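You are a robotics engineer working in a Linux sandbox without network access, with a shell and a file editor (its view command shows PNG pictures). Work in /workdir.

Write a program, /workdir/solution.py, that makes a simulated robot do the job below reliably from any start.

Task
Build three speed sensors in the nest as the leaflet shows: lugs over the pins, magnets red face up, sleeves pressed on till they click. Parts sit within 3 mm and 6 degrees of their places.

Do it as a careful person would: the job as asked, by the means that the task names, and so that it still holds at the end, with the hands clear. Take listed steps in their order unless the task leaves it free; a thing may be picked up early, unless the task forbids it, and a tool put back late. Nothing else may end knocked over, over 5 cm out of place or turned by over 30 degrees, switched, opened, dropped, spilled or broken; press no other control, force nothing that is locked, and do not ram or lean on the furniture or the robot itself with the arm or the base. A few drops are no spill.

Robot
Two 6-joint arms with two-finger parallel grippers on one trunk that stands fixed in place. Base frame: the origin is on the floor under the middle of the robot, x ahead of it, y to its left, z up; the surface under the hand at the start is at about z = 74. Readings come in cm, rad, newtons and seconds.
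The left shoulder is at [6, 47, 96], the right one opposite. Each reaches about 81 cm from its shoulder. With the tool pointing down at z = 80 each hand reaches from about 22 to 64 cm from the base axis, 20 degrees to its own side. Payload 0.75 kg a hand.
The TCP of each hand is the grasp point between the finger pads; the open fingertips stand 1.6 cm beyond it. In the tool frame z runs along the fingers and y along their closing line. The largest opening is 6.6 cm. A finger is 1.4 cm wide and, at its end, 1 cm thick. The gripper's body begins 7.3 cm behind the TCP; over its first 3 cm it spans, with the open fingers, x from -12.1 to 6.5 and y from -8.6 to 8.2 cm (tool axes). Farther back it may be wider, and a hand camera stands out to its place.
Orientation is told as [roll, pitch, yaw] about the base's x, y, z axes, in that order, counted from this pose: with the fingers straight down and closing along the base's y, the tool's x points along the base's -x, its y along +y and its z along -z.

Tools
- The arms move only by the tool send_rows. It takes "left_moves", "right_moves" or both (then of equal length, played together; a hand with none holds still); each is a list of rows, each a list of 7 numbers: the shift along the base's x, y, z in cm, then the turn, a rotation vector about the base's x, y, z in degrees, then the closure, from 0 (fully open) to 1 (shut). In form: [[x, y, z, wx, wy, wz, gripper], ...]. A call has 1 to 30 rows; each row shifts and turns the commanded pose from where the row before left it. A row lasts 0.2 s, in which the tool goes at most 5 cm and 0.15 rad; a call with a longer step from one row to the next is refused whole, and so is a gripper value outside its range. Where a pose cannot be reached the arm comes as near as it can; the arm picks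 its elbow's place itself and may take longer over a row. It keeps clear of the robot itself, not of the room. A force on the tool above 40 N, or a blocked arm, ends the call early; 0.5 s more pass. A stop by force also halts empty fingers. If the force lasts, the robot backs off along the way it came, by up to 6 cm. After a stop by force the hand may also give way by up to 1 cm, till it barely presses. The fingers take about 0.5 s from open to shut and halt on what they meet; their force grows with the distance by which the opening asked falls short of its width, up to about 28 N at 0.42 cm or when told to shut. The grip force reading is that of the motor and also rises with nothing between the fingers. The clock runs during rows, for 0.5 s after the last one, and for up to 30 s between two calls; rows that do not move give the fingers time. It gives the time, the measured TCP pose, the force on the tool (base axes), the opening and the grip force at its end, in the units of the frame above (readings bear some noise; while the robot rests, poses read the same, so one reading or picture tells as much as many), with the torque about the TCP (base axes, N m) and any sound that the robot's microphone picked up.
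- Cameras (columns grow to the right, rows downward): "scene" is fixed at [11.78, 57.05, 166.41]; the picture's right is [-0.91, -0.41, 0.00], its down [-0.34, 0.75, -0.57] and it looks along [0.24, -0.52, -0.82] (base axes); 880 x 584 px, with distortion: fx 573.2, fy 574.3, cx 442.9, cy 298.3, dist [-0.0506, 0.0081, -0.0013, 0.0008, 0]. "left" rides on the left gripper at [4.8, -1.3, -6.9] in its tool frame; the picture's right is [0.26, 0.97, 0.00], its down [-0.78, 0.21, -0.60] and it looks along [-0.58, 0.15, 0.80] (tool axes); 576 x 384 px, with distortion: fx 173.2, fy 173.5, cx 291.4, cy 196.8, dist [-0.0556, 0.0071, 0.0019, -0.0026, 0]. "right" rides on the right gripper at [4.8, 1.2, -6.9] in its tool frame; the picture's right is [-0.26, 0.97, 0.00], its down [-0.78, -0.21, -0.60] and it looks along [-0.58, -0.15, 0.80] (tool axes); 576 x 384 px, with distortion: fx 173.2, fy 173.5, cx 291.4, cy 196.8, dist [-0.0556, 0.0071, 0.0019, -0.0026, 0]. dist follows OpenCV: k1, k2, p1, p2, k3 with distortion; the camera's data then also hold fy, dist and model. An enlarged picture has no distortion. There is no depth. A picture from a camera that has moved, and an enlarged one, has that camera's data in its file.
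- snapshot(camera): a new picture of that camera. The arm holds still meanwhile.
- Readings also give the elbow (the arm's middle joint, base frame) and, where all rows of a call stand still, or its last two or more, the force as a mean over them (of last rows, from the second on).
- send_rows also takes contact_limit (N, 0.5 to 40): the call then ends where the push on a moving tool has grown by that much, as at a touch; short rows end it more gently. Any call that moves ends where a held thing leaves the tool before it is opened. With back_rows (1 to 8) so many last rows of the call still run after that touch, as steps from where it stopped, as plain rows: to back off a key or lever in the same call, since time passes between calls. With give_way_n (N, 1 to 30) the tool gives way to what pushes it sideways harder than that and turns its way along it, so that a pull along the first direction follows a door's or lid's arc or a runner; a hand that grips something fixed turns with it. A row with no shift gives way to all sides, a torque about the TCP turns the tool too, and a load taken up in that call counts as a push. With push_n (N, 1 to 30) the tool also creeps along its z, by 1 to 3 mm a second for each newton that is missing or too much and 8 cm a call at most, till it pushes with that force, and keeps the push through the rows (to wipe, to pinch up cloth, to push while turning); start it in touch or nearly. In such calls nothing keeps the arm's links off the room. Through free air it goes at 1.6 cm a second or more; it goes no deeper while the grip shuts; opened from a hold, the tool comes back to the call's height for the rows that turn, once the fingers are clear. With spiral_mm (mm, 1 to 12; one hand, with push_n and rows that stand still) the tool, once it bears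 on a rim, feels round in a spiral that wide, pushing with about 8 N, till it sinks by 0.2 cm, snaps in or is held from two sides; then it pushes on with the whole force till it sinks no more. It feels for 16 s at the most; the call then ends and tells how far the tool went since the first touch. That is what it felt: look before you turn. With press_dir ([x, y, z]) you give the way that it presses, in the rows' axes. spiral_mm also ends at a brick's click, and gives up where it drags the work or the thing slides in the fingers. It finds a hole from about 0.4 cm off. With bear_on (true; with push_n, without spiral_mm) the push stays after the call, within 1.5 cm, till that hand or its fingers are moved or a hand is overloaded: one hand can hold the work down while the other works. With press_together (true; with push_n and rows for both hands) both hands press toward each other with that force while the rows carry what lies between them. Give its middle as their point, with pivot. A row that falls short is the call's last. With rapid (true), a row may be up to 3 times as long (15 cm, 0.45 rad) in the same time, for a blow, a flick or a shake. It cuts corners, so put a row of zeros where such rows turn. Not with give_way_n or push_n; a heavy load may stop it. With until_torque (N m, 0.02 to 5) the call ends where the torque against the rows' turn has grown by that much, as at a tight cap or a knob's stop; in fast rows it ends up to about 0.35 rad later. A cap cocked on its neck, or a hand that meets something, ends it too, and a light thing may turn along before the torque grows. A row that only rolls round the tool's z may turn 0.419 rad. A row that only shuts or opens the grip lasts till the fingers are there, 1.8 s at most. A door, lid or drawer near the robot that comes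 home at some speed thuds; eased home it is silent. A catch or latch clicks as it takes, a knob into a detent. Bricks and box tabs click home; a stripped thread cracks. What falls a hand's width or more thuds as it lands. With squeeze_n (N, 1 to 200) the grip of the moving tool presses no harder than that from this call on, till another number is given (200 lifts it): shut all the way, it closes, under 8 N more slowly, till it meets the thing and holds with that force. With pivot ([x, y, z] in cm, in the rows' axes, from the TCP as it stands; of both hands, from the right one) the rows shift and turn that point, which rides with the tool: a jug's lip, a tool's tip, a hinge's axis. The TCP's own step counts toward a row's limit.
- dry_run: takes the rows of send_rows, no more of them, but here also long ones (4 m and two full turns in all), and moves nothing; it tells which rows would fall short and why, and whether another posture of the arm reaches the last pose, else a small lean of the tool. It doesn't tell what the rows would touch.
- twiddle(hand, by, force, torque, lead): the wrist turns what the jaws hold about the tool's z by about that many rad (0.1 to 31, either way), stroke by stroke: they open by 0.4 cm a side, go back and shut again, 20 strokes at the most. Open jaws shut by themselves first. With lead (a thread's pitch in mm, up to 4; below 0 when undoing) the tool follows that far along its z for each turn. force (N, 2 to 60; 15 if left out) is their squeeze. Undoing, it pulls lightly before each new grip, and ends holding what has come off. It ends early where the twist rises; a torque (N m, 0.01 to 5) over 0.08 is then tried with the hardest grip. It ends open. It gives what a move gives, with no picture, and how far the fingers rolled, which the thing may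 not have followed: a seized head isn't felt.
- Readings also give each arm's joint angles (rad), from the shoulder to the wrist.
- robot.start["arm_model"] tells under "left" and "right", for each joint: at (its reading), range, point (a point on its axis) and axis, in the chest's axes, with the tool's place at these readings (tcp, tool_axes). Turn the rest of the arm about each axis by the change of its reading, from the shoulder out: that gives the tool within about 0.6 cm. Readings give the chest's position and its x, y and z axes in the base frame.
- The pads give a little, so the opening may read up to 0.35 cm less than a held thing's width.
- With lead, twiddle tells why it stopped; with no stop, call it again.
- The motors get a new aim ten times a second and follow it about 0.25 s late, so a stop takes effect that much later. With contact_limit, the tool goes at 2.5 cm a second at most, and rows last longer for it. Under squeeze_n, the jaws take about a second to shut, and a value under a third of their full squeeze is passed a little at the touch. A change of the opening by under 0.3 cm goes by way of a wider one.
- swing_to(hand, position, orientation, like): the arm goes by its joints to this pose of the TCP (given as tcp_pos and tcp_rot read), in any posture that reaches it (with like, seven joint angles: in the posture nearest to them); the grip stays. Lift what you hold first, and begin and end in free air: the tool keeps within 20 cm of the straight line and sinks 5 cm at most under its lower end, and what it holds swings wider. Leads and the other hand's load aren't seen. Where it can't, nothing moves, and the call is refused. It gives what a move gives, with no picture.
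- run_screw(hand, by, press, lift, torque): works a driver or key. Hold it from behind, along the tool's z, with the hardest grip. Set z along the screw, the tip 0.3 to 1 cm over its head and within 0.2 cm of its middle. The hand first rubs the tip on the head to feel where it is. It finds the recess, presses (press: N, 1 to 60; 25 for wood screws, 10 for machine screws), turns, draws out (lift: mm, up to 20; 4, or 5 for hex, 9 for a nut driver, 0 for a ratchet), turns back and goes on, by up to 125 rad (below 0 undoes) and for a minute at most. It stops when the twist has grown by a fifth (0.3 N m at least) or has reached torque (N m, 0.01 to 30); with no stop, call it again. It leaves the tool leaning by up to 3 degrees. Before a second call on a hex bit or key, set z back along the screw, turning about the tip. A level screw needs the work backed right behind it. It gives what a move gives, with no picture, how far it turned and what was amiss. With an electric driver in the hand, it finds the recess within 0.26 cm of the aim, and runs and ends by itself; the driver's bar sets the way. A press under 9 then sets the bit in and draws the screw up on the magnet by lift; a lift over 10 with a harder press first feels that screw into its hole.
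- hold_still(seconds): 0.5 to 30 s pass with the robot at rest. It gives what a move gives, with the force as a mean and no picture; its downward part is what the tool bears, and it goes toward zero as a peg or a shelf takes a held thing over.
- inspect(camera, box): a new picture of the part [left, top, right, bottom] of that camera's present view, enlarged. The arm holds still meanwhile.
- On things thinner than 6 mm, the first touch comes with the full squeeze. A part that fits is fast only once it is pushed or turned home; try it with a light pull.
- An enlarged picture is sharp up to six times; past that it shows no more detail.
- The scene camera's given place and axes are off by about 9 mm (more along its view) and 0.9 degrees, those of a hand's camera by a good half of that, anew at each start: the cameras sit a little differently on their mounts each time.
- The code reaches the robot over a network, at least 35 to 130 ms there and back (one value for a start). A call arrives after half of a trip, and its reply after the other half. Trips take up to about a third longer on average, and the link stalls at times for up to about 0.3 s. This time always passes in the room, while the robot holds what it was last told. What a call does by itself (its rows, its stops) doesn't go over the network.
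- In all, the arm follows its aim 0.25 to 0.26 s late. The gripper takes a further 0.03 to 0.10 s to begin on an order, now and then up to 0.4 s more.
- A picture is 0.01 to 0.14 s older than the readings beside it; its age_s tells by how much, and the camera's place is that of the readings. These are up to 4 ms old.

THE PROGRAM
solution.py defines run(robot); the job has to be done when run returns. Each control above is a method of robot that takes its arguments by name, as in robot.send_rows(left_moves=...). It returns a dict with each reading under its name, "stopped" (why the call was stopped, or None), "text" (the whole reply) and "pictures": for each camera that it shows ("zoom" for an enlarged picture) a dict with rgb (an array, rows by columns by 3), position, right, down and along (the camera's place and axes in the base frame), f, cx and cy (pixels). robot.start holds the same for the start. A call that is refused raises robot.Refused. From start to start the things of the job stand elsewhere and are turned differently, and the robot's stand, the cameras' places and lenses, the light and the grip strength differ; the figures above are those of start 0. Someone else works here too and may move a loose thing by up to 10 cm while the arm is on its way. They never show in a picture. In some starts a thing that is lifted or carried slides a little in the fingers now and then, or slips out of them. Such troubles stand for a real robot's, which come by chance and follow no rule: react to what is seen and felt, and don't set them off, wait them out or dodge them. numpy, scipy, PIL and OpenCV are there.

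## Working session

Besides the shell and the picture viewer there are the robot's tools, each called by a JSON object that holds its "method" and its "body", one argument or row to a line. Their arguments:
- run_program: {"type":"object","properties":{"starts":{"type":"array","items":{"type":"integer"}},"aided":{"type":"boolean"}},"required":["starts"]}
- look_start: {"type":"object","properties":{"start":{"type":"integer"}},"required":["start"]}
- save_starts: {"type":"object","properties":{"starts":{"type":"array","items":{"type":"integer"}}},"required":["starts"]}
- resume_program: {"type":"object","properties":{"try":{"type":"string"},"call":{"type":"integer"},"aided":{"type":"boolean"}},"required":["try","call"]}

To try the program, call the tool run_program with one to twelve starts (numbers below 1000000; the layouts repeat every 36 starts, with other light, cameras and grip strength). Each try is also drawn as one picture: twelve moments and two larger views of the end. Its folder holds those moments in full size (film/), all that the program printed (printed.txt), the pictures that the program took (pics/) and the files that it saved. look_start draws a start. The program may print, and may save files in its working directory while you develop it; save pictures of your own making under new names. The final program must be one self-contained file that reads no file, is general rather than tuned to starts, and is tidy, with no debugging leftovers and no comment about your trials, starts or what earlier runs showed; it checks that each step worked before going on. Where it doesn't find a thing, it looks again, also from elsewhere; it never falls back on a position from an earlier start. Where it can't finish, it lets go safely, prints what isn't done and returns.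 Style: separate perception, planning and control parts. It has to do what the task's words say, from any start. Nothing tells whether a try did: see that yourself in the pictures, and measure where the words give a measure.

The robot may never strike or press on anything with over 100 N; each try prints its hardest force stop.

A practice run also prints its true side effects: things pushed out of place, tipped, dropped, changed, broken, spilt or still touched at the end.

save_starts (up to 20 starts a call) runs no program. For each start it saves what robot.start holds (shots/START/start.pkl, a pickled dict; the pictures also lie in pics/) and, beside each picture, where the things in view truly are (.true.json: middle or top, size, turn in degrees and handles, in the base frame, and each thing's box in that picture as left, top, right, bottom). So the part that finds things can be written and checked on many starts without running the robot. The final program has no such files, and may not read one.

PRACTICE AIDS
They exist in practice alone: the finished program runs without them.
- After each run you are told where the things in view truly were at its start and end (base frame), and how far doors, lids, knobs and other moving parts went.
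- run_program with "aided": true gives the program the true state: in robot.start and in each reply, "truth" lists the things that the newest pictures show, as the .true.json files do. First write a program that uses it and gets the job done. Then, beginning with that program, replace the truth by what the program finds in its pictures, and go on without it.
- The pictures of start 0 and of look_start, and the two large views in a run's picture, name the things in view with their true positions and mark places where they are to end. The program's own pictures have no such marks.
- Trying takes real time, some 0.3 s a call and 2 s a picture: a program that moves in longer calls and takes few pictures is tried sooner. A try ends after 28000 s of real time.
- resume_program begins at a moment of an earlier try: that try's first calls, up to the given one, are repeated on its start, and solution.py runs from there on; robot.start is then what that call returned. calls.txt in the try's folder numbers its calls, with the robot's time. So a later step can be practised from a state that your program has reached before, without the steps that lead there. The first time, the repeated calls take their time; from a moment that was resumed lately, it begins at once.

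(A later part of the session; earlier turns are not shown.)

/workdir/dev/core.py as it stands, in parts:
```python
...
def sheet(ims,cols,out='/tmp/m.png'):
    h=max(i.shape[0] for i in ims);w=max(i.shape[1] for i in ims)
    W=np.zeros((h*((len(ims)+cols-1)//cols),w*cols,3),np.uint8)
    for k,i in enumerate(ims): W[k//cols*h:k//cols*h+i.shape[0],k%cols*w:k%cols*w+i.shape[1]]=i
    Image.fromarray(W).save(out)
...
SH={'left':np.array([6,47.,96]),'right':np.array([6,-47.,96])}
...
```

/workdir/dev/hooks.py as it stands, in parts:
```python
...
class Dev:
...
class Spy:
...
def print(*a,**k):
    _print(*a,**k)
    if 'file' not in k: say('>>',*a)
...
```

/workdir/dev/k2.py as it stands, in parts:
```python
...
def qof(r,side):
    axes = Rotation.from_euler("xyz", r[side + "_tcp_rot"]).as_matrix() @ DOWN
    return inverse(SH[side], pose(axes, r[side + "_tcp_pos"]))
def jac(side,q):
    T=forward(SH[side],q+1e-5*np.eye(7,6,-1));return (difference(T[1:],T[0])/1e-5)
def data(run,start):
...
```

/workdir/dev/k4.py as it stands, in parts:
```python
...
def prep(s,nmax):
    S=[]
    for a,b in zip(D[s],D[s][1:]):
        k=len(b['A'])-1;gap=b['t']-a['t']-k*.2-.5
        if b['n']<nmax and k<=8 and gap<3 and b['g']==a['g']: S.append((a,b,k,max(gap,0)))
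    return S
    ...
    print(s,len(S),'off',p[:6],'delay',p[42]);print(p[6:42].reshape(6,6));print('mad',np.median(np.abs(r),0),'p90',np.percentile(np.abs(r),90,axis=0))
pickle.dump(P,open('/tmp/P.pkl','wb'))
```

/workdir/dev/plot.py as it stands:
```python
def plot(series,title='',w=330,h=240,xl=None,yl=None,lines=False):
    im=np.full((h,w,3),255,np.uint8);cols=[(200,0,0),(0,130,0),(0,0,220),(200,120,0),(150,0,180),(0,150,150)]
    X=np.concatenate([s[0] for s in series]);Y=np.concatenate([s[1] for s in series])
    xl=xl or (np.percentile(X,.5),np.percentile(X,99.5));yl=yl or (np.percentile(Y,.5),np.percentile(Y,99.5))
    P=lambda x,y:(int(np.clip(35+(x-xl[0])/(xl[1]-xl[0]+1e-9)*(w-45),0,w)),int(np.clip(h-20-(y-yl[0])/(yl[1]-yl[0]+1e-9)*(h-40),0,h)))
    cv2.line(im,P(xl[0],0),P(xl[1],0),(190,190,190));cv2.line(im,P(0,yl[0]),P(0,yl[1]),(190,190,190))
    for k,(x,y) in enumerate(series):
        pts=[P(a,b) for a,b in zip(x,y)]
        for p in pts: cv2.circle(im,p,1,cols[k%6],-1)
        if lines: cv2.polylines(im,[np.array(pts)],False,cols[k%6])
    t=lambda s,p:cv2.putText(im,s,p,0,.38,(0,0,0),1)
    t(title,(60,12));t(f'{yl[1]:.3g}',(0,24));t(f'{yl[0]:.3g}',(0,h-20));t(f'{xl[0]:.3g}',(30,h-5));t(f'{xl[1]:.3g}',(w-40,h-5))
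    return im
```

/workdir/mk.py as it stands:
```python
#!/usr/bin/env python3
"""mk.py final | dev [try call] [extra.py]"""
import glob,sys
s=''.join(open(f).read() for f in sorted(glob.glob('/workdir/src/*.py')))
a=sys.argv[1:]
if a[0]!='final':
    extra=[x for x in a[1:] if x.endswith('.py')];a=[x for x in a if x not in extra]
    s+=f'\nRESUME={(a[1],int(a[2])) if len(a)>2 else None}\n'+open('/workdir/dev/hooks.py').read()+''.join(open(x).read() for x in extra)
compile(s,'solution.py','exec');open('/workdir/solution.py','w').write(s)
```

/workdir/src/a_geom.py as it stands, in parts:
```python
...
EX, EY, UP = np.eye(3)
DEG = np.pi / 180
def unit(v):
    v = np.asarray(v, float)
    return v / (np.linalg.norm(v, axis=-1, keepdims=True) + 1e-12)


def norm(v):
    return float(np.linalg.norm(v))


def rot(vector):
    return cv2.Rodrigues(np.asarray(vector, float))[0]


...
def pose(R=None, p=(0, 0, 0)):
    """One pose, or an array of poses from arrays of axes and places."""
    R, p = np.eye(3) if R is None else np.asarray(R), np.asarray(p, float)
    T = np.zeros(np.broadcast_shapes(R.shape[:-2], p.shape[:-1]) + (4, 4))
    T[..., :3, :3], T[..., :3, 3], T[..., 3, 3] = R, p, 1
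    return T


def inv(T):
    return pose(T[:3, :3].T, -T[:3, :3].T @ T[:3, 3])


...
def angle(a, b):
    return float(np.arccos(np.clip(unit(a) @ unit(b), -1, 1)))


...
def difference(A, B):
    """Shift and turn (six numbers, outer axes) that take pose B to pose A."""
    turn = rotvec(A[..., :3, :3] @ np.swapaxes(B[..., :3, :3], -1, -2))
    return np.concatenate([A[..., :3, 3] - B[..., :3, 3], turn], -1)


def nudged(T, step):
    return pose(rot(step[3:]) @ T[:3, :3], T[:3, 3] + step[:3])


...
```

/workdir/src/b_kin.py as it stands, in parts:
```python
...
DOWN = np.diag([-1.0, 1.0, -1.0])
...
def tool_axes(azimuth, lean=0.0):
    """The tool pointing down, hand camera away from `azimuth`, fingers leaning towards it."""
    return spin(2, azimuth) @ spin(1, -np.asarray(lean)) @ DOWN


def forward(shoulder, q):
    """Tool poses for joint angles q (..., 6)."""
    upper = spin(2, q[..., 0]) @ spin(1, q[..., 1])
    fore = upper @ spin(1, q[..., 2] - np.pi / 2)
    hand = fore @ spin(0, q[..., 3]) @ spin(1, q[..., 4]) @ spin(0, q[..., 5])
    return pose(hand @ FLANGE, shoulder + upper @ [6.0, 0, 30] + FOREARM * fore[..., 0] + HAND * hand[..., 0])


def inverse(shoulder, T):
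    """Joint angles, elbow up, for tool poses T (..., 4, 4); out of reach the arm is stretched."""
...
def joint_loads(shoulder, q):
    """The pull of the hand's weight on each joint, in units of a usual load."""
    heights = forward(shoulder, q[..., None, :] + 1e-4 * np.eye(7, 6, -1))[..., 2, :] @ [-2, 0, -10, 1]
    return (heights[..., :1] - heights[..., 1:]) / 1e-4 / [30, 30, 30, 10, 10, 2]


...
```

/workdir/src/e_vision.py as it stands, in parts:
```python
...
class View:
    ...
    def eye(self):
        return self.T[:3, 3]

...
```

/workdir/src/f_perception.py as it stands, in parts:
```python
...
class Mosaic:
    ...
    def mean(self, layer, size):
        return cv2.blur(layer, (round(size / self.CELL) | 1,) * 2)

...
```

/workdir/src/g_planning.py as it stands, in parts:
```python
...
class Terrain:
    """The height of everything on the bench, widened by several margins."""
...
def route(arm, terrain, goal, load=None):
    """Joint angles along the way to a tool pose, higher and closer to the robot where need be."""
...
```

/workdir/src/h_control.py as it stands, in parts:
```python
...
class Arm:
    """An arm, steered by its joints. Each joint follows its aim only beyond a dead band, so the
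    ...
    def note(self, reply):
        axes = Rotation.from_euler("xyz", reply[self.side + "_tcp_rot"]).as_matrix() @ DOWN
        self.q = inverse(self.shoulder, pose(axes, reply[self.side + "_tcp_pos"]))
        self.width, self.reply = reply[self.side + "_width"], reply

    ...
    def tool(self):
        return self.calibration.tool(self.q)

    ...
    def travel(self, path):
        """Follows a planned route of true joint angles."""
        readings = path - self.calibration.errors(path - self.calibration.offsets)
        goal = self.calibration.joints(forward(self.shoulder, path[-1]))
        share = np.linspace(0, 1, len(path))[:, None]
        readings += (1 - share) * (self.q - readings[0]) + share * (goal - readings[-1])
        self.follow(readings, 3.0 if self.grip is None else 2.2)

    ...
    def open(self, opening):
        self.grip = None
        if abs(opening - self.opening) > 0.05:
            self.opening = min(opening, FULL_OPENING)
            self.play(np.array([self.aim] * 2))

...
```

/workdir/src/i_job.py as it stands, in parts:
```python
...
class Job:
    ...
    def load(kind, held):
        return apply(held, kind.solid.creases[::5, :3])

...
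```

```bash
cd /workdir; export OMP_NUM_THREADS=1; cat > dev/k5.py <<'EOF'
__name__='x';exec(open('/workdir/dev/k2.py').read())
D=data('013_start0',0)
d=D['left']
for a,b in zip(d,d[1:]):
    if 209<=b['n']<=243:
        print(b['n'],((b['A'][-1]-b['A'][0])*1e3).round(1),((b['q']-a['q'])*1e3).round(1),((np.array(b['qr'])-a['qr'])*1e3).round())
print(b['q'],b['qr'])
steps=pickle.load(open(f'/workdir/runs/013_start0/log.pkl','rb'))[2];print(steps[200][2])
EOF
python3 dev/k5.py
```

```text
209 [ -22.3  -27.5   82.4   51.3 -125.8  -24.1] [ -21.9  -24.5   79.3   45.  -118.5  -15.5] [  23.  -24.    0.   78.  -47. -118.   16.]
210 [   2.8   88.9   69.8  -19.4 -122.9   33.8] [   0.1   33.4   83.9   -9.8 -132.    28.7] [   0.   35.    0.   82.   10. -130.  -26.]
211 [ -0.   24.3 -49.3   8.9  36.1 -18.8] [ -0.6  26.1 -37.2   4.5  32.3 -14.3] [  0.  26.   0. -36.  -3.  32.  12.]
212 [  4.3   2.5  18.6  -7.6 -16.2  10.6] [ 0.1  8.2 -4.1 -1.2 -0.5  1.1] [ 0.  7.  0. -2.  1. -2.  0.]
213 [  0.6  -0.6  13.9  -3.5 -19.5   7.1] [  0.8   0.6   9.8  -5.4 -18.4   8.9] [  0.   0.   0.  10.   4. -19.  -9.]
214 [ -0.4   8.7   6.3   9.9  -7.5 -14.4] [ 1.4  8.7  6.8 -0.2 -7.3  0.6] [-2.  9.  0.  5.  2. -7.  0.]
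215 [-6.3 -0.5  0.8  1.5 -6.4 -0.2] [ -0.   -1.   10.7   2.1 -14.3  -4.6] [  0.   1.   0.   9.  -4. -14.   5.]
216 [ -1.4   9.2 -27.5  -9.6  16.1  11.9] [ -2.3   6.8 -17.4  -1.9   9.6   2.1] [  3.   6.   0. -16.   2.  10.  -3.]
217 [  7.5 -28.1  13.    6.8  -5.3   2.8] [ 3.2  0.  -5.5  1.8  8.6  8.8] [-3.  0.  0. -5. -2.  9. -7.]
218 [ -6.1  -6.6  12.6   0.2  -9.5 -13.5] [-0.1 -0.1  8.7 -0.2 -7.3 -3.9] [ 0.  0.  0.  9.  2. -9.  2.]
219 [-2.4 -2.8  5.4 -0.5 -7.4 -1.9] [ -1.7  -2.1  11.1  -0.6 -14.4  -7.3] [  2.  -2.   0.  12.   0. -15.   8.]
220 [ -0.4  40.  -29.8  -1.1  18.7  13.5] [ -2.8   2.6 -11.7   0.3   7.6   9.8] [  1.   2.   0. -14.   0.  10. -10.]
221 [  8.6 -29.   12.5   0.1  -3.9 -10.6] [ 2.4  2.  -3.9 -2.2  8.8 -7.9] [-1.  1.  0. -3.  0.  7.  9.]
222 [-0.1 -5.3  9.9  1.4 -9.3  9.6] [-0.3 -1.1  1.3  4.3 -0.6 -1.9] [ 0.  0.  0.  0. -2.  2.  0.]
223 [ 0.2 -4.4  8.5 -7.2 -8.5  5.5] [ 2.1  0.8  7.3 -5.  -8.8  8.9] [ -2.   0.   0.  10.   4. -12.  -7.]
224 [ -6.   -1.4   2.4   7.1  -4.6 -14.3] [  0.1  -1.    6.   -0.1 -10.5  -0.3] [  0.  -1.   0.   5.   0. -11.  -2.]
225 [ -2.   42.3 -32.4   2.   23.3  -1.6] [ -5.    0.4 -13.    7.5  13.   -8.4] [  5.   1.   0. -14.  -6.  16.   9.]
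226 [  8.  -31.2  11.7  -9.   -2.1  10.4] [ 3.2 -0.3 -0.7 -8.7  4.4  7.4] [-3.  0.  0. -1.  7.  5. -7.]
227 [-0.4 -4.7  8.6  7.3 -5.8 -9.8] [ 0.   0.7 -0.1  2.6  0.5 -1.8] [ 0.  0.  0.  1. -1. -2.  1.]
228 [-0.3 -4.8  9.1  1.2 -7.3 -0.3] [ 0.8  0.   7.6  1.  -6.4 -2.6] [-2.  0.  0.  9. -2. -6.  4.]
229 [-5.1 -1.5  2.9 -0.6 -5.6 11. ] [-0.4 -2.9  6.4  0.1 -9.3  4. ] [ 2. -3.  0.  5.  0. -9. -5.]
230 [ -0.9  40.7 -32.9   0.1  22.9  -9.3] [ -4.    3.8 -19.    4.9  17.4  -7.7] [  3.   5.   0. -19.  -5.  15.   8.]
231 [  6.7 -31.   11.9  -7.8  -6.9   8.1] [ 3.4  0.5  5.6 -6.4 -7.7  7.5] [-3.  0.  0.  5.  7. -5. -8.]
232 [-0.3 -4.8  8.9  7.  -3.1 -8.9] [ 1.  -0.1  6.2  1.1 -2.3  0.4] [ 0.  0.  0.  7. -2. -1.  1.]
233 [-5.7 -2.   3.7  0.2 -4.6 -1. ] [-0.6 -1.   1.7  1.4 -2.2 -7. ] [ 0. -2.  0.  0. -2. -2.  6.]
234 [-0.5 -1.   2.1 -7.7 -2.5 11.1] [-0.3  0.5 -0.9  0.7  1.4  7.3] [ 0.  0.  0.  2.  0. -2. -7.]
235 [ 0.  44.4  4.8 -0.6 -7.4  2.6] [  1.1   2.9   9.1  -5.1 -17.9   3.6] [ -2.   4.   0.   9.   5. -17.  -4.]
236 [ 0.   4.8  1.9 -0.6 -6.6  3.7] [ 0.   2.5  1.1  1.9 -1.4  3.7] [ 0.  3.  0.  0.  0.  0. -5.]
237 [ 0.   4.8  1.8 -0.6 -6.6  3.8] [ 0.6  7.7 -1.4 -2.3 -5.5  2.3] [ 0.  7.  0.  0.  0. -7.  0.]
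238 [ 0.   4.9  1.7 -0.5 -6.5  2.4] [ -0.6   2.6   5.9   0.8 -11.    0.1] [ 0.  4.  0.  3.  2. -9. -2.]
239 [ 0.   1.9  0.6 -0.2 -2.5  0.4] [ 0.7 -0.3  1.4 -1.6 -2.3  3.4] [ 0.  0.  0.  2.  0. -2. -2.]
240 [ 0.   1.6  0.5 -0.2 -2.1  0.4] [ 0.   0.6 -0.5 -0.2 -0.4 -1.9] [ 0.  0.  0.  0.  0. -2.  0.]
241 [  5.5 -19.7 -16.4   1.    8.3  -5.1] [ 0.6  0.4 -6.6 -0.7  9.   2.1] [ 0.  0.  0. -7.  0.  9.  0.]
242 [0. 0. 0. 0. 0. 0.] [-0.5 -0.6  1.7  0.5 -5.5 -0.6] [ 0.  0.  0.  2.  0. -5.  0.]
243 [ -0.1 -82.9 -55.5  10.8 115.4 -21.8] [ -0.7 -44.3 -63.4   8.4 124.5 -17.5] [  0. -46.   0. -61.  -9. 122.  18.]
[-0.049 -0.344  2.031  0.041  1.491 -0.08 ] [0.047, -0.342, 0.0, 2.03, -0.04, 1.491, 0.079]
{'stopped': None, 'clock': 515.3, 'left_tcp_pos': [41.55, 2.08, 83.24], 'left_tcp_rot': [0.051, -0.12, -1.037], 'left_wrist_force': [-0.3, -0.4, -7.3], 'left_moment': [-0.19, -0.28, 0.0], 'left_width': 2.95, 'left_finger_force': 0.1, 'left_joint angles': [0.915, 0.827, 0.0, 1.042, -0.04, 1.147, -0.106], 'left_elbow': [21.83, 26.32, 111.82], 'right_tcp_pos': [31.0, -46.77, 105.09], 'right_tcp_rot': [-0.002, -0.011, 0.046], 'right_wrist_force': [0.8, -0.6, -0.7], 'right_moment': [0.0, 0.03, 0.02], 'right_width': 6.6, 'right_finger_force': 0.0, 'right_joint angles': [0.01, -0.365, 0.0, 1.972, -0.002, 1.525, -0.035], 'right_elbow': [0.73, -47.28, 126.01], "left joints allow a turn about the tool's z of": [2.967, -3.142], 'chest position': [0.0, 0.02, 95.99], 'chest axes': [[1.0, 0.0, 0.0], [0.0, 1.0, 0.0], [0.0, 0.0, 1.0]]}
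```

```bash
cd /workdir; export OMP_NUM_THREADS=1; cat > dev/k6.py <<'EOF'
__name__='x';exec(open('/workdir/dev/k2.py').read())
D=data('013_start0',0)
for s in SH:
    d=D[s];Q=np.array([x['q'] for x in d]);R=np.array([x['qr'] for x in d])[:,[0,1,3,4,5,6]]
    sg=np.sign([np.corrcoef(Q[:,j],R[:,j])[0,1] for j in range(6)]);print(sg);R=R*sg
    step=2*np.pi/4096
    print('grid',[abs(np.exp(2j*np.pi*R[:,j]/step).mean()).round(2) for j in range(6)],[np.angle(np.exp(2j*np.pi*R[:,j]/step).mean()).round(2) for j in range(6)])
    Rq=np.round(R/step)*step
    for nm,X in(('raw',R),('snapped',Rq)):
        e=difference(forward(SH[s],Q),forward(SH[s],X));print(nm,np.median(e,0)*[10,10,10,1e3,1e3,1e3],1.48*np.median(np.abs(e-np.median(e,0)),0)*[10,10,10,1e3,1e3,1e3],np.median(Q-X,0)*1e3)
EOF
python3 dev/k6.py
```

```text
[-1.  1.  1. -1.  1. -1.]
grid [np.float64(0.21), np.float64(0.05), np.float64(0.03), np.float64(0.05), np.float64(0.09), np.float64(0.14)] [np.float64(-1.87), np.float64(-2.44), np.float64(-1.37), np.float64(0.64), np.float64(-1.86), np.float64(2.83)]
raw [-0.228  0.186  0.52  -0.368 -0.208  0.903] [0.29  0.291 0.381 1.022 1.094 1.023] [ 0.106 -2.146  2.022 -0.081 -0.341 -0.813]
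snapped [-0.285  0.141  0.506 -0.433 -0.21   0.734] [0.356 0.327 0.404 1.21  1.138 1.125] [-0.056 -2.174  2.078 -0.117 -0.392 -0.851]
[1. 1. 1. 1. 1. 1.]
grid [np.float64(0.08), np.float64(0.03), np.float64(0.08), np.float64(0.03), np.float64(0.03), np.float64(0.04)] [np.float64(-3.08), np.float64(-2.88), np.float64(0.56), np.float64(0.9), np.float64(-1.94), np.float64(1.45)]
raw [-0.144  0.023  0.525  0.201 -0.344 -0.796] [0.403 0.361 0.413 1.041 1.158 1.118] [-0.078 -2.133  1.872  0.403 -0.166  0.765]
snapped [-0.141  0.015  0.514  0.251 -0.366 -0.729] [0.446 0.382 0.454 1.327 1.249 1.381] [-0.087 -2.065  1.871  0.405 -0.059  0.731]
```

```bash
cd /workdir; export OMP_NUM_THREADS=1; cat >> dev/k6.py <<'EOF'
    for j in range(6):
        ss=np.linspace(.0012,.003,60001);sc=np.abs(np.exp(2j*np.pi*R[::3,j][None]/ss[:,None]).mean(1));k=sc.argmax();print(j,ss[k],2*np.pi/ss[k],sc[k],np.angle(np.exp(2j*np.pi*R[:,j]/ss[k]).mean()))
EOF
python3 dev/k6.py | grep -v 'grid\|raw\|snap'
```

```text
[-1.  1.  1. -1.  1. -1.]
0 0.00234147 2683.4361777770314 0.5931033278536049 0.2569549005042494
1 0.00234174 2683.1267805903244 0.5438123730051332 0.10516843650138939
2 0.00234144 2683.470559646878 0.5299569491235318 0.41514354367063266
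3 0.00174558 3599.4828694070657 0.5983682473777343 -0.03308054845909431
4 0.0017456099999999999 3599.4210088047084 0.5571819596333512 -0.7409972371646166
5 0.0023418 2683.0580353487003 0.6060663385679156 -0.054356564535103236
[1. 1. 1. 1. 1. 1.]
0 0.00234159 2683.2986591075232 0.5689334885285283 0.05777997896454158
1 0.00234207 2682.748725349621 0.5692564778253253 -0.24371118361824645
2 0.0023418600000000003 2682.989293629673 0.5640124192569415 -0.15770062364216153
3 0.00234204 2682.783089605466 0.548711972226039 -0.07558565010639912
4 0.00234138 2683.5393260297715 0.5003631091409795 0.47599258270047506
5 0.00234153 2683.36741668037 0.6148631279369906 -0.23427926314374864
```

```bash
cd /workdir; export OMP_NUM_THREADS=1; cat > dev/k7.py <<'EOF'
src=open('/workdir/dev/k4.py').read();exec(src[:src.index('def sim')])
for s in SH:
    for x in D[s]:
        R=np.array(x['qr'])[[0,1,3,4,5,6]]*([-1,1,1,-1,1,-1] if s=='left' else 1)+np.array([0,-2.14,1.95,0,-.25,0])*1e-3
        J=jac(s,x['q']).T;W=1/np.array([.015]*3+[.0009]*3)
        x['q']=x['q']+np.linalg.lstsq(np.vstack([J*W[:,None],np.eye(6)/.0006]),np.r_[np.zeros(6),(R-x['q'])/.0006],rcond=None)[0]
class M:
  def __init__(m,s,S):
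    m.s=s;m.K=np.array([x[2] for x in S]);m.gap=np.array([x[3] for x in S])
    A=np.array([np.vstack([x[1]['A']]+[x[1]['A'][-1:]]*(8-x[2])) for x in S]);m.C=forward(SH[s],A)
    m.q=q=np.array([x[0]['q'] for x in S]);m.Q=np.array([x[1]['q'] for x in S]);m.L=joint_loads(SH[s],q);m.L2=L2=np.zeros_like(m.L);L2[:,1]=np.sin(q[:,1]+.2);L2[:,2]=np.cos(q[:,1]+q[:,2]-np.pi/2)
    m.J=np.array([jac(s,x).T for x in m.Q]);m.Ji=np.linalg.inv(m.J);m.n=np.array([x[1]['n'] for x in S])
  def sim(m,p):
    s,K,gap,q=m.s,m.K,m.gap,m.q
    off=p[:6]*[.1,.1,.1,.01,.01,.01];band,tau,creep,sag,sag2,c=p[6:42].reshape(6,6);delay=p[42]
    A=inverse(SH[s],pose(m.C[...,:3,:3]@rot(off[3:]),m.C[...,:3,3]+off[:3]))
    G=m.Ji@(p[[43,43,44,45,45,46]][:,None]*m.J)
    bias=(sag*m.L+sag2*m.L2+c)*1e-3;r=np.arange(len(K))
    def adv(q,aim,h):
        e=aim-q;e=e+(G@e[...,None])[...,0]+bias;b=np.abs(band)*1e-3;ec=np.clip(e,-b,b)
        return q+(e-ec)*(1-np.exp(-h/np.abs(tau)))+ec*(1-np.exp(-h*np.abs(creep)))
    for _ in range(10): q=adv(q,A[:,0],gap[:,None]/10)
    N=40;T=K*.2+.5
    for i in range(N):
        u=np.clip(((i+.5)/N*T-delay)/.2,0,K);k=np.minimum(u.astype(int),7);f=(u-k)[:,None]
        q=adv(q,A[r,k]*(1-f)+A[r,k+1]*f,T[:,None]/N)
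    return q,A[r,K]
if len(sys.argv)>1:
  P={}
  for s,nmax in(('left',1200),('right',470)):
    m=M(s,prep(s,nmax))
    p0=np.r_[np.zeros(6),[3.5,16,9,4,5,5.5],[.15]*6,[.05]*6,np.zeros(18),.1,0,0,0,0]
    sc=np.r_[[5]*6,[10]*6,[.3]*6,[.3]*6,[20]*18,.05,.3,.3,.3,.3]
    f=lambda p:np.r_[((m.sim(p)[0]-m.Q)*1e3).ravel(),(p-p0)/sc]
    p=least_squares(f,p0,loss='soft_l1',f_scale=.7,max_nfev=40,x_scale=sc).x;P[s]=p
    r=(m.sim(p)[0]-m.Q)*1e3
    print(s,len(r),'off',p[:6],'delay',p[42:]);print(p[6:42].reshape(6,6));print('mad',np.median(np.abs(r),0),'p90',np.percentile(np.abs(r),90,axis=0))
  pickle.dump(P,open('/tmp/P.pkl','wb'))
EOF
python3 dev/k7.py 1
```

```text
left 170 off [-0.761  0.299  1.406  1.981 -1.378  2.366] delay [-0.026  0.067  0.001 -0.012  0.042]
[[  3.293  23.517   9.499   2.577   7.415   3.243]
 [  0.162   0.126   0.221   0.263   0.046   0.236]
 [  0.      0.053   0.149   0.151   0.499   0.127]
 [  0.     -6.546  10.312   3.988   1.363   3.993]
 [ -0.     20.659  -3.081  -0.      0.      0.   ]
 [ -0.018  17.978   3.432   0.798  -2.56  -25.21 ]]
mad [0.545 1.239 2.129 1.638 2.769 2.059] p90 [1.918 4.554 7.565 3.649 7.508 5.535]
right 71 off [-0.137  0.535 -1.817 -1.508 -1.368 -1.957] delay [ 0.089  0.066 -0.006 -0.019 -0.083]
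[[ 3.982 19.974 10.104  3.278  4.059  3.627]
 [ 0.181  0.133  0.083  0.178  0.08   0.092]
 [ 0.179  0.043  0.205  0.115  0.099  0.038]
 [ 0.     4.174 17.282  2.938 -2.757 -3.462]
 [-0.     8.955 -1.423  0.     0.    -0.   ]
 [ 0.393  6.252 -8.324 -0.191  2.719 16.714]]
mad [0.598 1.148 1.796 1.516 2.178 1.451] p90 [2.092 4.515 8.512 4.85  6.767 5.075]
```

```bash
cd /workdir; export OMP_NUM_THREADS=1; cat > dev/k8.py <<'EOF'
a=sys_argv=__import__('sys').argv;exec(open('/workdir/dev/k7.py').read())
P=pickle.load(open('/tmp/P.pkl','rb'))
s='left';S=prep(s,1200);m=M(s,S);q,A=m.sim(P[s]);r=(m.Q-q)*1e3
dA=np.array([x[1]['A'][-1]-x[1]['A'][0] for x in S])*1e3;pA=np.array([x[0]['A'][-1]-x[0]['A'][0] for x in S])*1e3
ok=(m.K==1)&(np.abs(pA).max(1)<70);print(ok.sum())
X=np.c_[dA,pA,np.ones(len(dA))][ok]
for j in range(6):
    w=np.linalg.lstsq(X,r[ok,j],rcond=None)[0];print(j,w.round(2),r[ok,j].std().round(2),(r[ok,j]-X@w).std().round(2))
for k in np.flatnonzero((m.n>318)&(m.n<346)): print(m.n[k],dA[k].round(1),((m.Q-m.q)[k]*1e3).round(1),((A-m.Q)[k]*1e3).round(0),S[k][1]['tau'].round(1))
EOF
python3 dev/k8.py
```

```text
124
0 [-0.   -0.01  0.01  0.01 -0.02  0.    0.03  0.01  0.02 -0.02 -0.01 -0.02 -0.34] 1.26 1.14
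1 [ 0.08  0.    0.01 -0.01 -0.01 -0.05 -0.02  0.01 -0.    0.02  0.    0.03 -0.14] 2.4 2.33
2 [-0.23 -0.    0.03 -0.11  0.04  0.   -0.01 -0.01 -0.05 -0.13 -0.03 -0.07  0.29] 4.05 3.83
3 [-0.05  0.05  0.01  0.03  0.02  0.03 -0.06  0.01 -0.03  0.04  0.01  0.02  0.06] 2.43 2.21
4 [ 0.19 -0.02 -0.    0.1  -0.02  0.02 -0.05  0.01  0.03  0.14  0.01  0.1  -0.3 ] 4.39 4.25
5 [ 0.05  0.    0.08 -0.    0.04 -0.07 -0.02  0.02  0.07 -0.04 -0.01  0.01 -0.24] 3.4 3.1
319 [ -8.5 -75.3  89.5  25.9 -70.  -16.8] [ -8.5 -27.4  75.7  21.2 -64.7  -9.1] [ -3. -50.  -7.   2.  -4.  22.] [ 0.5 -1.2 -5.7  0.  -4.6 -0. ]
320 [   2.    65.2   76.8  -15.6 -135.9   19.3] [   0.3   26.6   58.9  -15.9 -120.2   19.4] [ -1. -10.   9.  -1. -19.  27.] [-0.  -1.4 -0.5  0.1  0.3  0. ]
321 [ -0.7  10.6 -27.4  15.6  18.5 -19. ] [-0.1  2.4 -0.   8.3 -0.2 -7.3] [ -2.  -2. -17.   7.  -1.  14.] [-0.  -0.1  2.8 -0.1  2.5 -0. ]
322 [ -1.2  11.3 -12.2   1.7   9.   -2.9] [  0.2   7.1  -1.4   9.4  -0.  -14. ] [ -3.   2. -27.  -0.   7.  25.] [-0.   1.4  5.  -0.1  3.8 -0. ]
323 [ -0.6   7.7  -2.4  -9.  -30.5  12.2] [ -0.1   7.4  -6.6  -9.2 -21.1   9.1] [ -3.   2. -24.  -1.  -2.  29.] [-0.2  0.9  3.5  0.1  2.8  0. ]
324 [-0.9 -0.5 40.2  6.1 16.9  3.4] [-1.   1.4 25.5  1.9  8.8 10. ] [ -3.   1. -10.   4.   7.  22.] [ 0.3 -2.5 -2.2  0.  -1.1  0. ]
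325 [  0.2  12.5 -20.1  -5.6 -34.6 -12.6] [ -0.6  15.6 -11.4  -1.8 -19.1  -8.5] [ -2.  -2. -18.  -1.  -9.  19.] [0.4 1.4 4.3 0.3 3.3 0.1]
326 [ 7.2  2.5 -4.9 -2.6  2.4 10.2] [ 2.3  0.6 -1.7 -5.2 -3.2  5.4] [  2.  -0. -21.   1.  -3.  24.] [-0.5  1.4  4.4  0.   3.4  0. ]
327 [-5.9  2.4 -6.5  8.5 10.2 -8.7] [-0.2  4.9 -9.4  5.4  4.9 -3.5] [ -3.  -3. -18.   5.   2.  18.] [ 0.   1.7  5.3 -0.   3.8 -0. ]
328 [ -0.5 -41.7  34.9  -7.    2.4   9.3] [-0.7 -1.3 11.3 -1.4  4.9  5.9] [ -3. -43.   4.  -1.   0.  22.] [ 0.6 -2.  -5.7  0.3 -4.1  0.1]
329 [ -0.1  31.8 -11.2  -0.8 -30.7 -10.5] [  0.2  -0.2   2.3  -2.5 -26.6  -4.9] [ -3. -11.  -8.   0.  -5.  17.] [ 0.3 -3.1 -2.7  0.2 -1.   0.1]
330 [-0.9  0.9 -6.2  7.8 20.2 -0.1] [-2.6  0.3  0.4 10.8  4.3 -9.2] [ -2. -11. -15.  -2.  11.  25.] [ 0.4 -1.1 -1.  -0.  -0.6 -0.1]
331 [ 7.5  1.8 -6.1 -8.3 13.7 11.2] [ 0.4  0.4 -1.6 -0.2 12.   2.5] [  6.  -9. -19. -10.  13.  34.] [-0.9  1.3  3.2 -0.1  2.   0. ]
332 [ 1.7  3.5 -6.7 -8.5  2.6  8. ] [  5.8   0.4  -1.6 -20.9   5.4  24.8] [  1.  -6. -24.   2.  11.  17.] [0.  0.5 1.9 0.1 1.4 0.1]
333 [ -7.6   2.9  -3.6  17.4 -35.8 -18.6] [ -2.5   2.1  -7.2  10.5 -14.5 -17. ] [ -4.  -6. -20.   8. -11.  16.] [-0.   1.9  5.4 -0.   4.1 -0. ]
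334 [ -1.5 -38.8  34.2   1.1  17.4  -0.7] [-1.4 -4.4 23.   5.4 -2.4 -4. ] [ -4. -40. -10.   5.   9.  19.] [ 0.6 -1.5 -5.8  0.  -4.2 -0. ]
335 [  0.2  33.5 -12.4  -9.3   3.2  11.4] [-0.4 -2.4 -3.6  0.  10.   3.6] [ -3.  -4. -18.  -5.   2.  27.] [0.2 1.8 5.  0.2 3.4 0.1]
336 [ -0.2   8.8 -15.   -1.1 -23.1 -11.2] [  0.6   7.1 -10.8  -3.3 -17.2  -4.7] [ -4.  -2. -22.  -3.  -4.  21.] [0.5 1.9 5.1 0.3 3.9 0.1]
337 [-0.3  0.7 -5.9 -1.3 20.1 10.5] [ 0.   1.7 -3.4 -2.   2.3  3.7] [ -4.  -3. -24.  -2.  14.  27.] [0.8 2.2 4.7 0.3 2.9 0. ]
338 [ -0.1 -37.   -7.2   0.1  20.4   2.4] [ -1.    1.4 -24.5  -0.   33.    1.1] [ -3. -42.  -8.  -2.   2.  28.] [ 0.3  3.2  2.9  0.1  1.2 -0. ]
339 [  0.1 -12.   37.9  10.7 -26.7 -12.8] [  0.8  -3.   13.6   1.5 -11.6   2. ] [ -4. -50.  16.   7. -13.  14.] [ 0.6 -2.3 -6.1  0.  -4.3 -0. ]
340 [-0.5 -4.5  7.1  1.8  4.2 -4.1] [ 0.3 -8.3 16.7 -0.1 -8.7 -0.4] [ -5. -47.   6.   9.  -1.  10.] [ 0.2 -2.2 -5.9  0.  -4.1  0. ]
341 [  0.   35.2  10.5   0.4 -28.7  -0.7] [ -2.3  -3.   17.2   9.  -24.4 -14.1] [-3. -8. -0.  0. -5. 24.] [-0.2 -3.  -3.  -0.1 -1.3 -0. ]
342 [ -0.    3.7  19.1   0.6 -25.7  -0.8] [ -0.1   1.8  14.3   0.3 -22.6  -0. ] [-2. -6.  4. -0. -8. 25.] [-0.1 -3.1 -2.6 -0.1 -0.9  0. ]
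343 [ -0.    4.   15.8   0.5 -22.8  -0.8] [ -0.2   4.7  10.1  -0.1 -19.5   0.1] [ -2.  -7.   9.  -0. -11.  25.] [ 0.3 -3.2 -2.6  0.1 -0.8  0. ]
344 [ -0.    3.    0.6   0.6 -17.2  -0.7] [-0.1  0.9  1.7  0.3 -6.6  2.4] [ -2.  -4.   8.  -1. -22.  23.] [ 0.2 -4.4 -1.6  0.2  0.4  0.1]
345 [-0.   2.   0.6  0.  -3.9 -0.1] [ 0.3 -0.2  2.4 -0.1 -8.3 -0.2] [ -2.  -2.   6.  -1. -17.  23.] [ 0.8 -6.8 -4.   0.2 -0.7  0. ]
```

```bash
cd /workdir; export OMP_NUM_THREADS=1; tail -1 runs/013_start0/log.txt; cat > dev/x1.py <<'EOF'

def run(robot):
    Dev.log=open('log.txt','w');r=Spy(robot);arm=Arm(r,'right');out=[]
    goal=pose(tool_axes(0.9),[42,-3,88]);arm.travel(route(arm,Terrain([]),goal))
    rad=unit((arm.tool[:3,3]-arm.shoulder)*[1,1,0]);nrm=np.cross(UP,rad)
    def go(tag,d,w,n):
        for _ in range(n):
            arm.note(r.send_rows(right_moves=[[*map(float,d),*map(float,w/DEG),0]]+[[0]*7]*3));out.append((tag,arm.q,arm.reply['right_wrist_force'],arm.reply['right_moment'],arm.reply['clock'],arm.reply['right_joint angles']))
    z=np.zeros(3)
    go('still',z,z,15)
    go('rot+',z,nrm*.002,30);go('rot-',z,-nrm*.002,40);go('still',z,z,5)
    go('rad+',rad*.02,z,40);go('rad-',-rad*.02,z,50);go('still',z,z,5)
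    go('tan+',nrm*.02,z,30);go('tan-',-nrm*.02,z,40)
    go('down',-UP*.1,z,40)
    go('still',z,z,10)
    pickle.dump((out,rad),open('x.pkl','wb'))
EOF
./mk.py dev dev/x1.py
```

```text
[1208 1978s] END cpu 260
```

{"method": "run_program", "body": {
  "starts": [0]
}}

```text
start 0: the program ran to its end; ended at 435 s after 306 calls; force stops 0; side effects: none; picture: runs/014_start0/film.png
truly, at the start (base frame, cm): sensor head middle [56.1, 39.6, 77.2], turned 117.0 degrees; seal ring middle [57.5, -6.5, 74.4], turned -167.0 degrees; ring magnet middle [47.3, 41.6, 74.4], turned -155.0 degrees; copper coil middle [27.1, -39.4, 74.8], turned 85.0 degrees; sensor head middle [55.7, 15.2, 77.2], turned 30.0 degrees; seal ring middle [30.2, -13.0, 74.4], turned -173.0 degrees; ring magnet middle [48.5, -5.2, 74.4], turned 179.0 degrees; copper coil middle [52.8, 7.5, 74.8], turned -8.0 degrees; sensor head middle [27.9, 39.0, 77.2], turned 88.0 degrees; seal ring middle [29.7, -1.5, 74.4], turned 157.0 degrees; ring magnet middle [32.6, 27.5, 75.2], turned 139.0 degrees; copper coil middle [55.1, -1.3, 74.8], turned -89.0 degrees; sensor sleeve middle [26.8, -22.1, 75.8], turned 98.0 degrees; sensor sleeve middle [37.8, -12.9, 75.8], turned -88.0 degrees; sensor sleeve middle [50.0, -9.7, 75.8], turned -36.0 degrees; coil kit board middle [39.5, -25.5, 74.6], turned -90.0 degrees
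truly, at the end (base frame, cm): sensor head middle [56.1, 39.6, 77.2], turned 117.0 degrees; seal ring middle [57.5, -6.5, 74.4], turned -167.0 degrees; ring magnet middle [47.3, 41.6, 74.4], turned -155.0 degrees; copper coil middle [27.1, -39.4, 74.8], turned 85.0 degrees; sensor head middle [55.7, 15.2, 77.2], turned 30.0 degrees; seal ring middle [30.2, -13.0, 74.4], turned -173.0 degrees; ring magnet middle [48.5, -5.2, 74.4], turned 179.0 degrees; copper coil middle [52.8, 7.5, 74.8], turned -8.0 degrees; sensor head middle [27.9, 39.0, 77.2], turned 88.0 degrees; seal ring middle [29.7, -1.5, 74.4], turned 157.0 degrees; ring magnet middle [32.6, 27.5, 75.2], turned 139.0 degrees; copper coil middle [55.1, -1.3, 74.8], turned -89.0 degrees; sensor sleeve middle [26.8, -22.1, 75.8], turned 98.0 degrees; sensor sleeve middle [37.8, -12.9, 75.8], turned -88.0 degrees; sensor sleeve middle [50.0, -9.7, 75.8], turned -36.0 degrees; coil kit board middle [39.5, -25.5, 74.6], turned -90.0 degrees
```

```bash
cd /workdir; export OMP_NUM_THREADS=1; cat > dev/k9.py <<'EOF'
__name__='x';exec(open('/workdir/dev/k2.py').read())
out,rad=pickle.load(open('runs/014_start0/x.pkl','rb'));nrm=np.cross(UP,rad)
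Q=np.array([o[1] for o in out]);F=np.array([o[2] for o in out]);T=forward(SH['right'],Q);n=np.arange(len(Q));B=np.array([rad,nrm,UP]).T
print(Q[0],[(o[0],k) for k,o in enumerate(out) if k==0 or o[0]!=out[k-1][0]])
e=difference(T,T[0]);R=np.array([o[5] for o in out])[:,[0,1,3,4,5,6]]
ims=[plot([(n,(F@B)[:,j]) for j in range(3)],'F rad tan z',w=1500,h=280,lines=True),plot([(n,(e[:,:3]@B)[:,j]*10) for j in range(3)],'pos mm',w=1500,h=280,lines=True,yl=(-12,10)),plot([(n,(R-R[0])[:,j]*1e3) for j in range(6)],'q',w=1500,h=330,lines=True)]
sheet(ims,1)
EOF
python3 dev/k9.py
```

```text
[ 0.88   0.891  0.811  0.017  1.454 -0.024] [('still', 0), ('rot+', 15), ('rot-', 45), ('still', 85), ('rad+', 90), ('rad-', 130), ('still', 180), ('tan+', 185), ('tan-', 215), ('down', 255), ('still', 295)]
```

View /tmp/m.png

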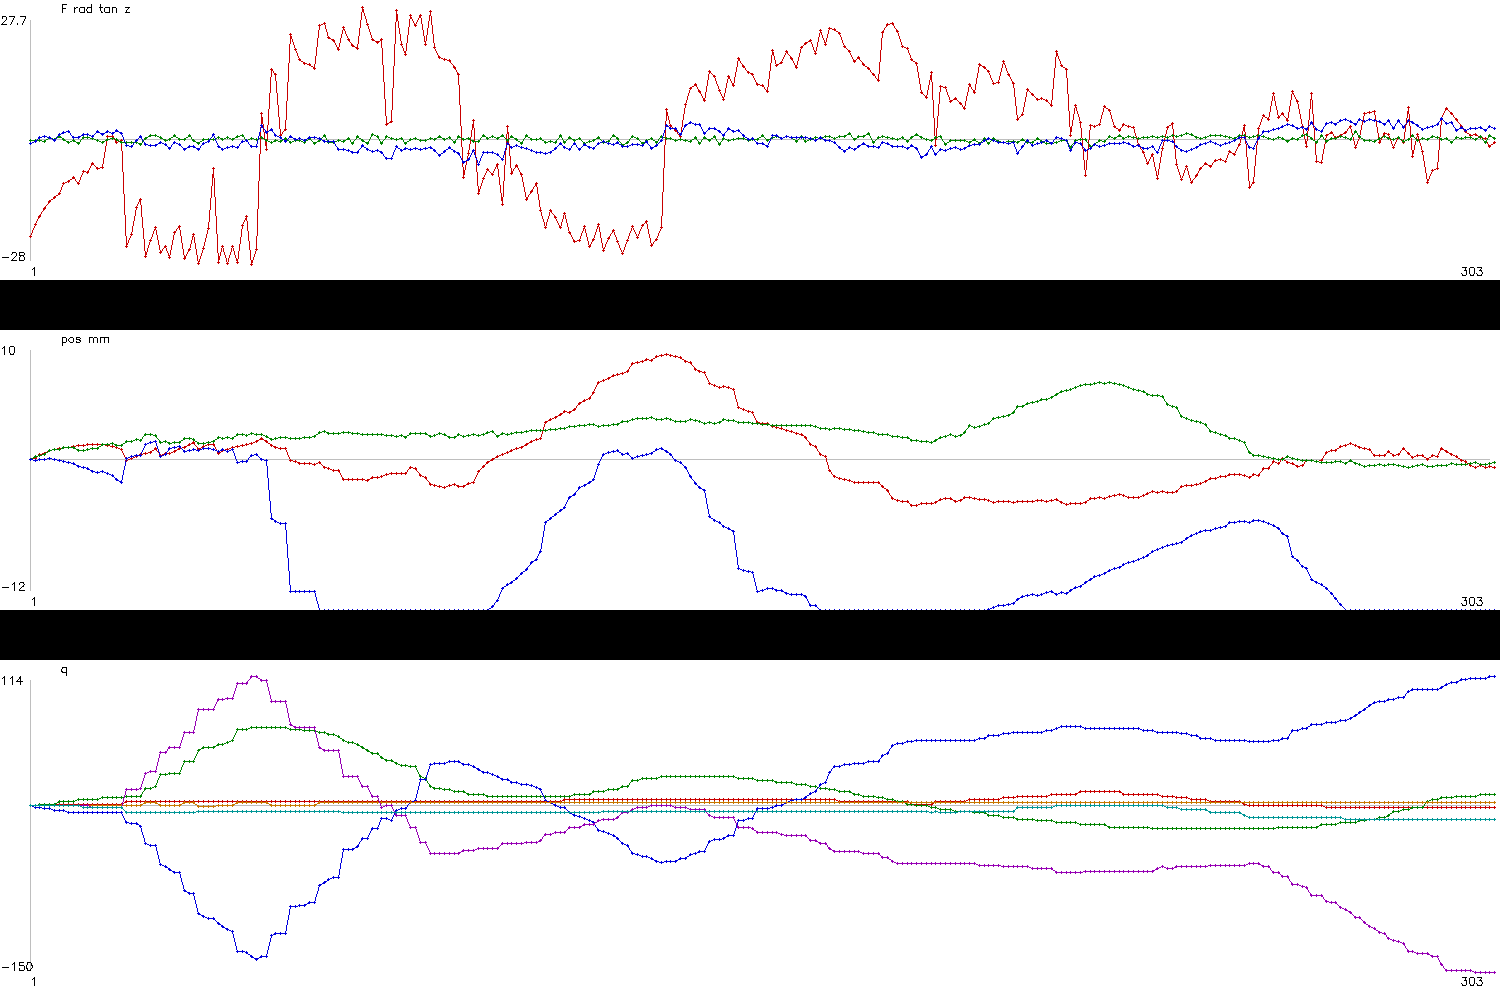

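```bash
cd /workdir; export OMP_NUM_THREADS=1; cat > dev/k10.py <<'EOF'
__name__='x';exec(open('/workdir/dev/k2.py').read())
def fuse(s,r):
    q=qof(r,s);R=np.array(r[s+'_joint angles'])[[0,1,3,4,5,6]]*([-1,1,1,-1,1,-1] if s=='left' else 1)+np.array([0,-2.14,1.95,0,-.25,0])*1e-3
    J=jac(s,q).T;W=1/np.array([.015]*3+[.0009]*3)
    return q+np.linalg.lstsq(np.vstack([J*W[:,None],np.eye(6)/.0006]),np.r_[np.zeros(6),(R-q)/.0006],rcond=None)[0]
def ticks(run,start,s,nmax,ik):
    lam,wr,tp,tr=ik
    steps=pickle.load(open(f'/workdir/runs/{run}/log.pkl','rb'))[2] if run!='014_start0' else STEPS14
    st=pickle.load(open(f'/workdir/shots/{start}/start.pkl','rb'))
    C=pose(DOWN,np.array(st[s+'_tcp_pos'])+.9*UP);a=inverse(SH[s],C);out=[];W=np.array([.01]*3+[wr]*3)
    for n,kw,r in steps:
        if n>nmax: break
        if s+'_moves' not in kw: continue
        A=[a]
        for row in kw[s+'_moves']:
            for h in range(2):
                C=nudged(C,np.r_[row[:3],np.array(row[3:6])*DEG]/2)
                for it in range(30):
                    T=forward(SH[s],a+1e-5*np.eye(7,6,-1));e=difference(C,T[0])
                    if norm(e[:3])<tp and norm(e[3:])<tr: break
                    J=(difference(T[1:],T[0])/1e-5*W).T
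                    a=a+J.T@np.linalg.solve(J@J.T+lam**2*np.eye(6),e*W)
                A.append(a)
        out.append(dict(n=n,A=np.array(A),q=fuse(s,r),t=r['clock'],g=kw[s+'_moves'][-1][6],F=r[s+'_wrist_force']))
    return out
class M:
  def __init__(m,s,D):
    S=[]
    for a,b in zip(D,D[1:]):
        k=len(b['A'])-1;gap=b['t']-a['t']-k*.1-.5
        if k<=10 and gap<3 and b['g']==a['g']: S.append((a,b,k,max(gap,0)))
    m.s=s;m.K=np.array([x[2] for x in S]);m.gap=np.array([x[3] for x in S])
    m.A=np.array([np.vstack([x[1]['A']]+[x[1]['A'][-1:]]*(10-x[2])) for x in S]);m.C=forward(SH[s],m.A)
    m.q=q=np.array([x[0]['q'] for x in S]);m.Q=np.array([x[1]['q'] for x in S]);m.L=joint_loads(SH[s],q);m.L2=L2=np.zeros_like(m.L);L2[:,1]=np.sin(q[:,1]+.2);L2[:,2]=np.cos(q[:,1]+q[:,2]-np.pi/2)
    m.n=np.array([x[1]['n'] for x in S]);m.F=np.array([x[1]['F'] for x in S])
  def sim(m,p):
    s,K,gap,q=m.s,m.K,m.gap,m.q
    off=p[:6]*[.1,.1,.1,.01,.01,.01];band,tau,creep,sag,sag2,c=p[6:42].reshape(6,6);delay=p[42]
    A=inverse(SH[s],pose(m.C[...,:3,:3]@rot(off[3:]),m.C[...,:3,3]+off[:3]))
    bias=(sag*m.L+sag2*m.L2+c)*1e-3;r=np.arange(len(K))
    def adv(q,aim,h):
        e=aim-q+bias;b=np.abs(band)*1e-3;ec=np.clip(e,-b,b)
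        return q+(e-ec)*(1-np.exp(-h/np.abs(tau)))+ec*(1-np.exp(-h*np.abs(creep)))
    for _ in range(5): q=adv(q,A[:,0],gap[:,None]/5)
    N=24;T=K*.1+.5
    for i in range(N):
        u=np.clip(((i+.5)/N*T-delay)/.1,0,K);k=np.minimum(u.astype(int),9);f=(u-k)[:,None]
        q=adv(q,A[r,k]*(1-f)+A[r,k+1]*f,T[:,None]/N)
    return q,A[r,K]+bias
def fit(m,p=None,nfev=12,show=True):
    p0=np.r_[np.zeros(6),[3.5,20,9,3,5,4],[.15]*6,[.05]*6,np.zeros(18),.05]
    sc=np.r_[[5]*6,[10]*6,[.3]*6,[.3]*6,[20]*18,.05]
    f=lambda p:np.r_[((m.sim(p)[0]-m.Q)*1e3).ravel(),(p-p0)/sc]
    o=least_squares(f,p0 if p is None else p,loss='soft_l1',f_scale=.7,max_nfev=nfev,x_scale=sc);p=o.x;r=(m.sim(p)[0]-m.Q)*1e3
    if show: print('off',p[:6],'delay',p[42:]);print(p[6:42].reshape(6,6))
    print(len(r),round(o.cost),'mad',np.median(np.abs(r),0).round(2),'p90',np.percentile(np.abs(r),90,axis=0).round(1));return p
if len(sys.argv)>1:
    p=None
    for ik in [(.05,1,.1,.01),(.05,.3,.1,.01),(.05,.5,.1,.01),(.02,.3,.1,.01),(.03,.2,.1,.01),(.1,1,.1,.01),(.05,.3,.05,.01),(.05,.3,.1,.02),(.05,.3,.2,.01)]:
        print(ik,end=' ');q=fit(M('left',ticks('013_start0',0,'left',400,ik)),p,12 if p is None else 6,False);p=q if p is None else p
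EOF
time python3 dev/k10.py 1
```

```text
(0.05, 1, 0.1, 0.01) 150 1133 mad [0.44 1.34 1.99 1.59 2.6  2.13] p90 [2.  4.  7.3 3.6 7.6 5.6]
(0.05, 0.3, 0.1, 0.01) 150 1166 mad [0.44 1.43 1.95 1.58 2.75 2.03] p90 [2.  4.3 7.6 3.6 8.  5.5]
(0.05, 0.5, 0.1, 0.01) 150 1137 mad [0.43 1.35 2.17 1.58 2.56 2.06] p90 [2.  4.  7.4 3.6 7.9 5.5]
(0.02, 0.3, 0.1, 0.01) 150 1113 mad [0.49 1.24 1.87 1.52 2.53 1.94] p90 [1.9 3.9 7.  3.6 7.4 5.3]
(0.03, 0.2, 0.1, 0.01) 150 1137 mad [0.44 1.31 1.98 1.48 2.71 1.98] p90 [1.9 4.  7.1 3.7 7.6 5.4]
(0.1, 1, 0.1, 0.01) 150 1144 mad [0.45 1.44 2.05 1.52 2.5  1.97] p90 [2.  4.2 7.1 3.6 7.4 5.5]
(0.05, 0.3, 0.05, 0.01) 150 1109 mad [0.46 1.25 1.96 1.53 2.65 1.91] p90 [2.  4.  7.1 3.6 7.3 5.5]
(0.05, 0.3, 0.1, 0.02) 150 1164 mad [0.44 1.38 1.99 1.61 2.65 1.97] p90 [2.  4.2 7.3 3.6 8.  5.5]
(0.05, 0.3, 0.2, 0.01) 150 1182 mad [0.5  1.46 1.81 1.51 2.99 1.91] p90 [1.9 4.1 7.8 3.8 8.1 5.3]
real	0m41.302s
user	0m39.166s
sys	0m0.274s
```

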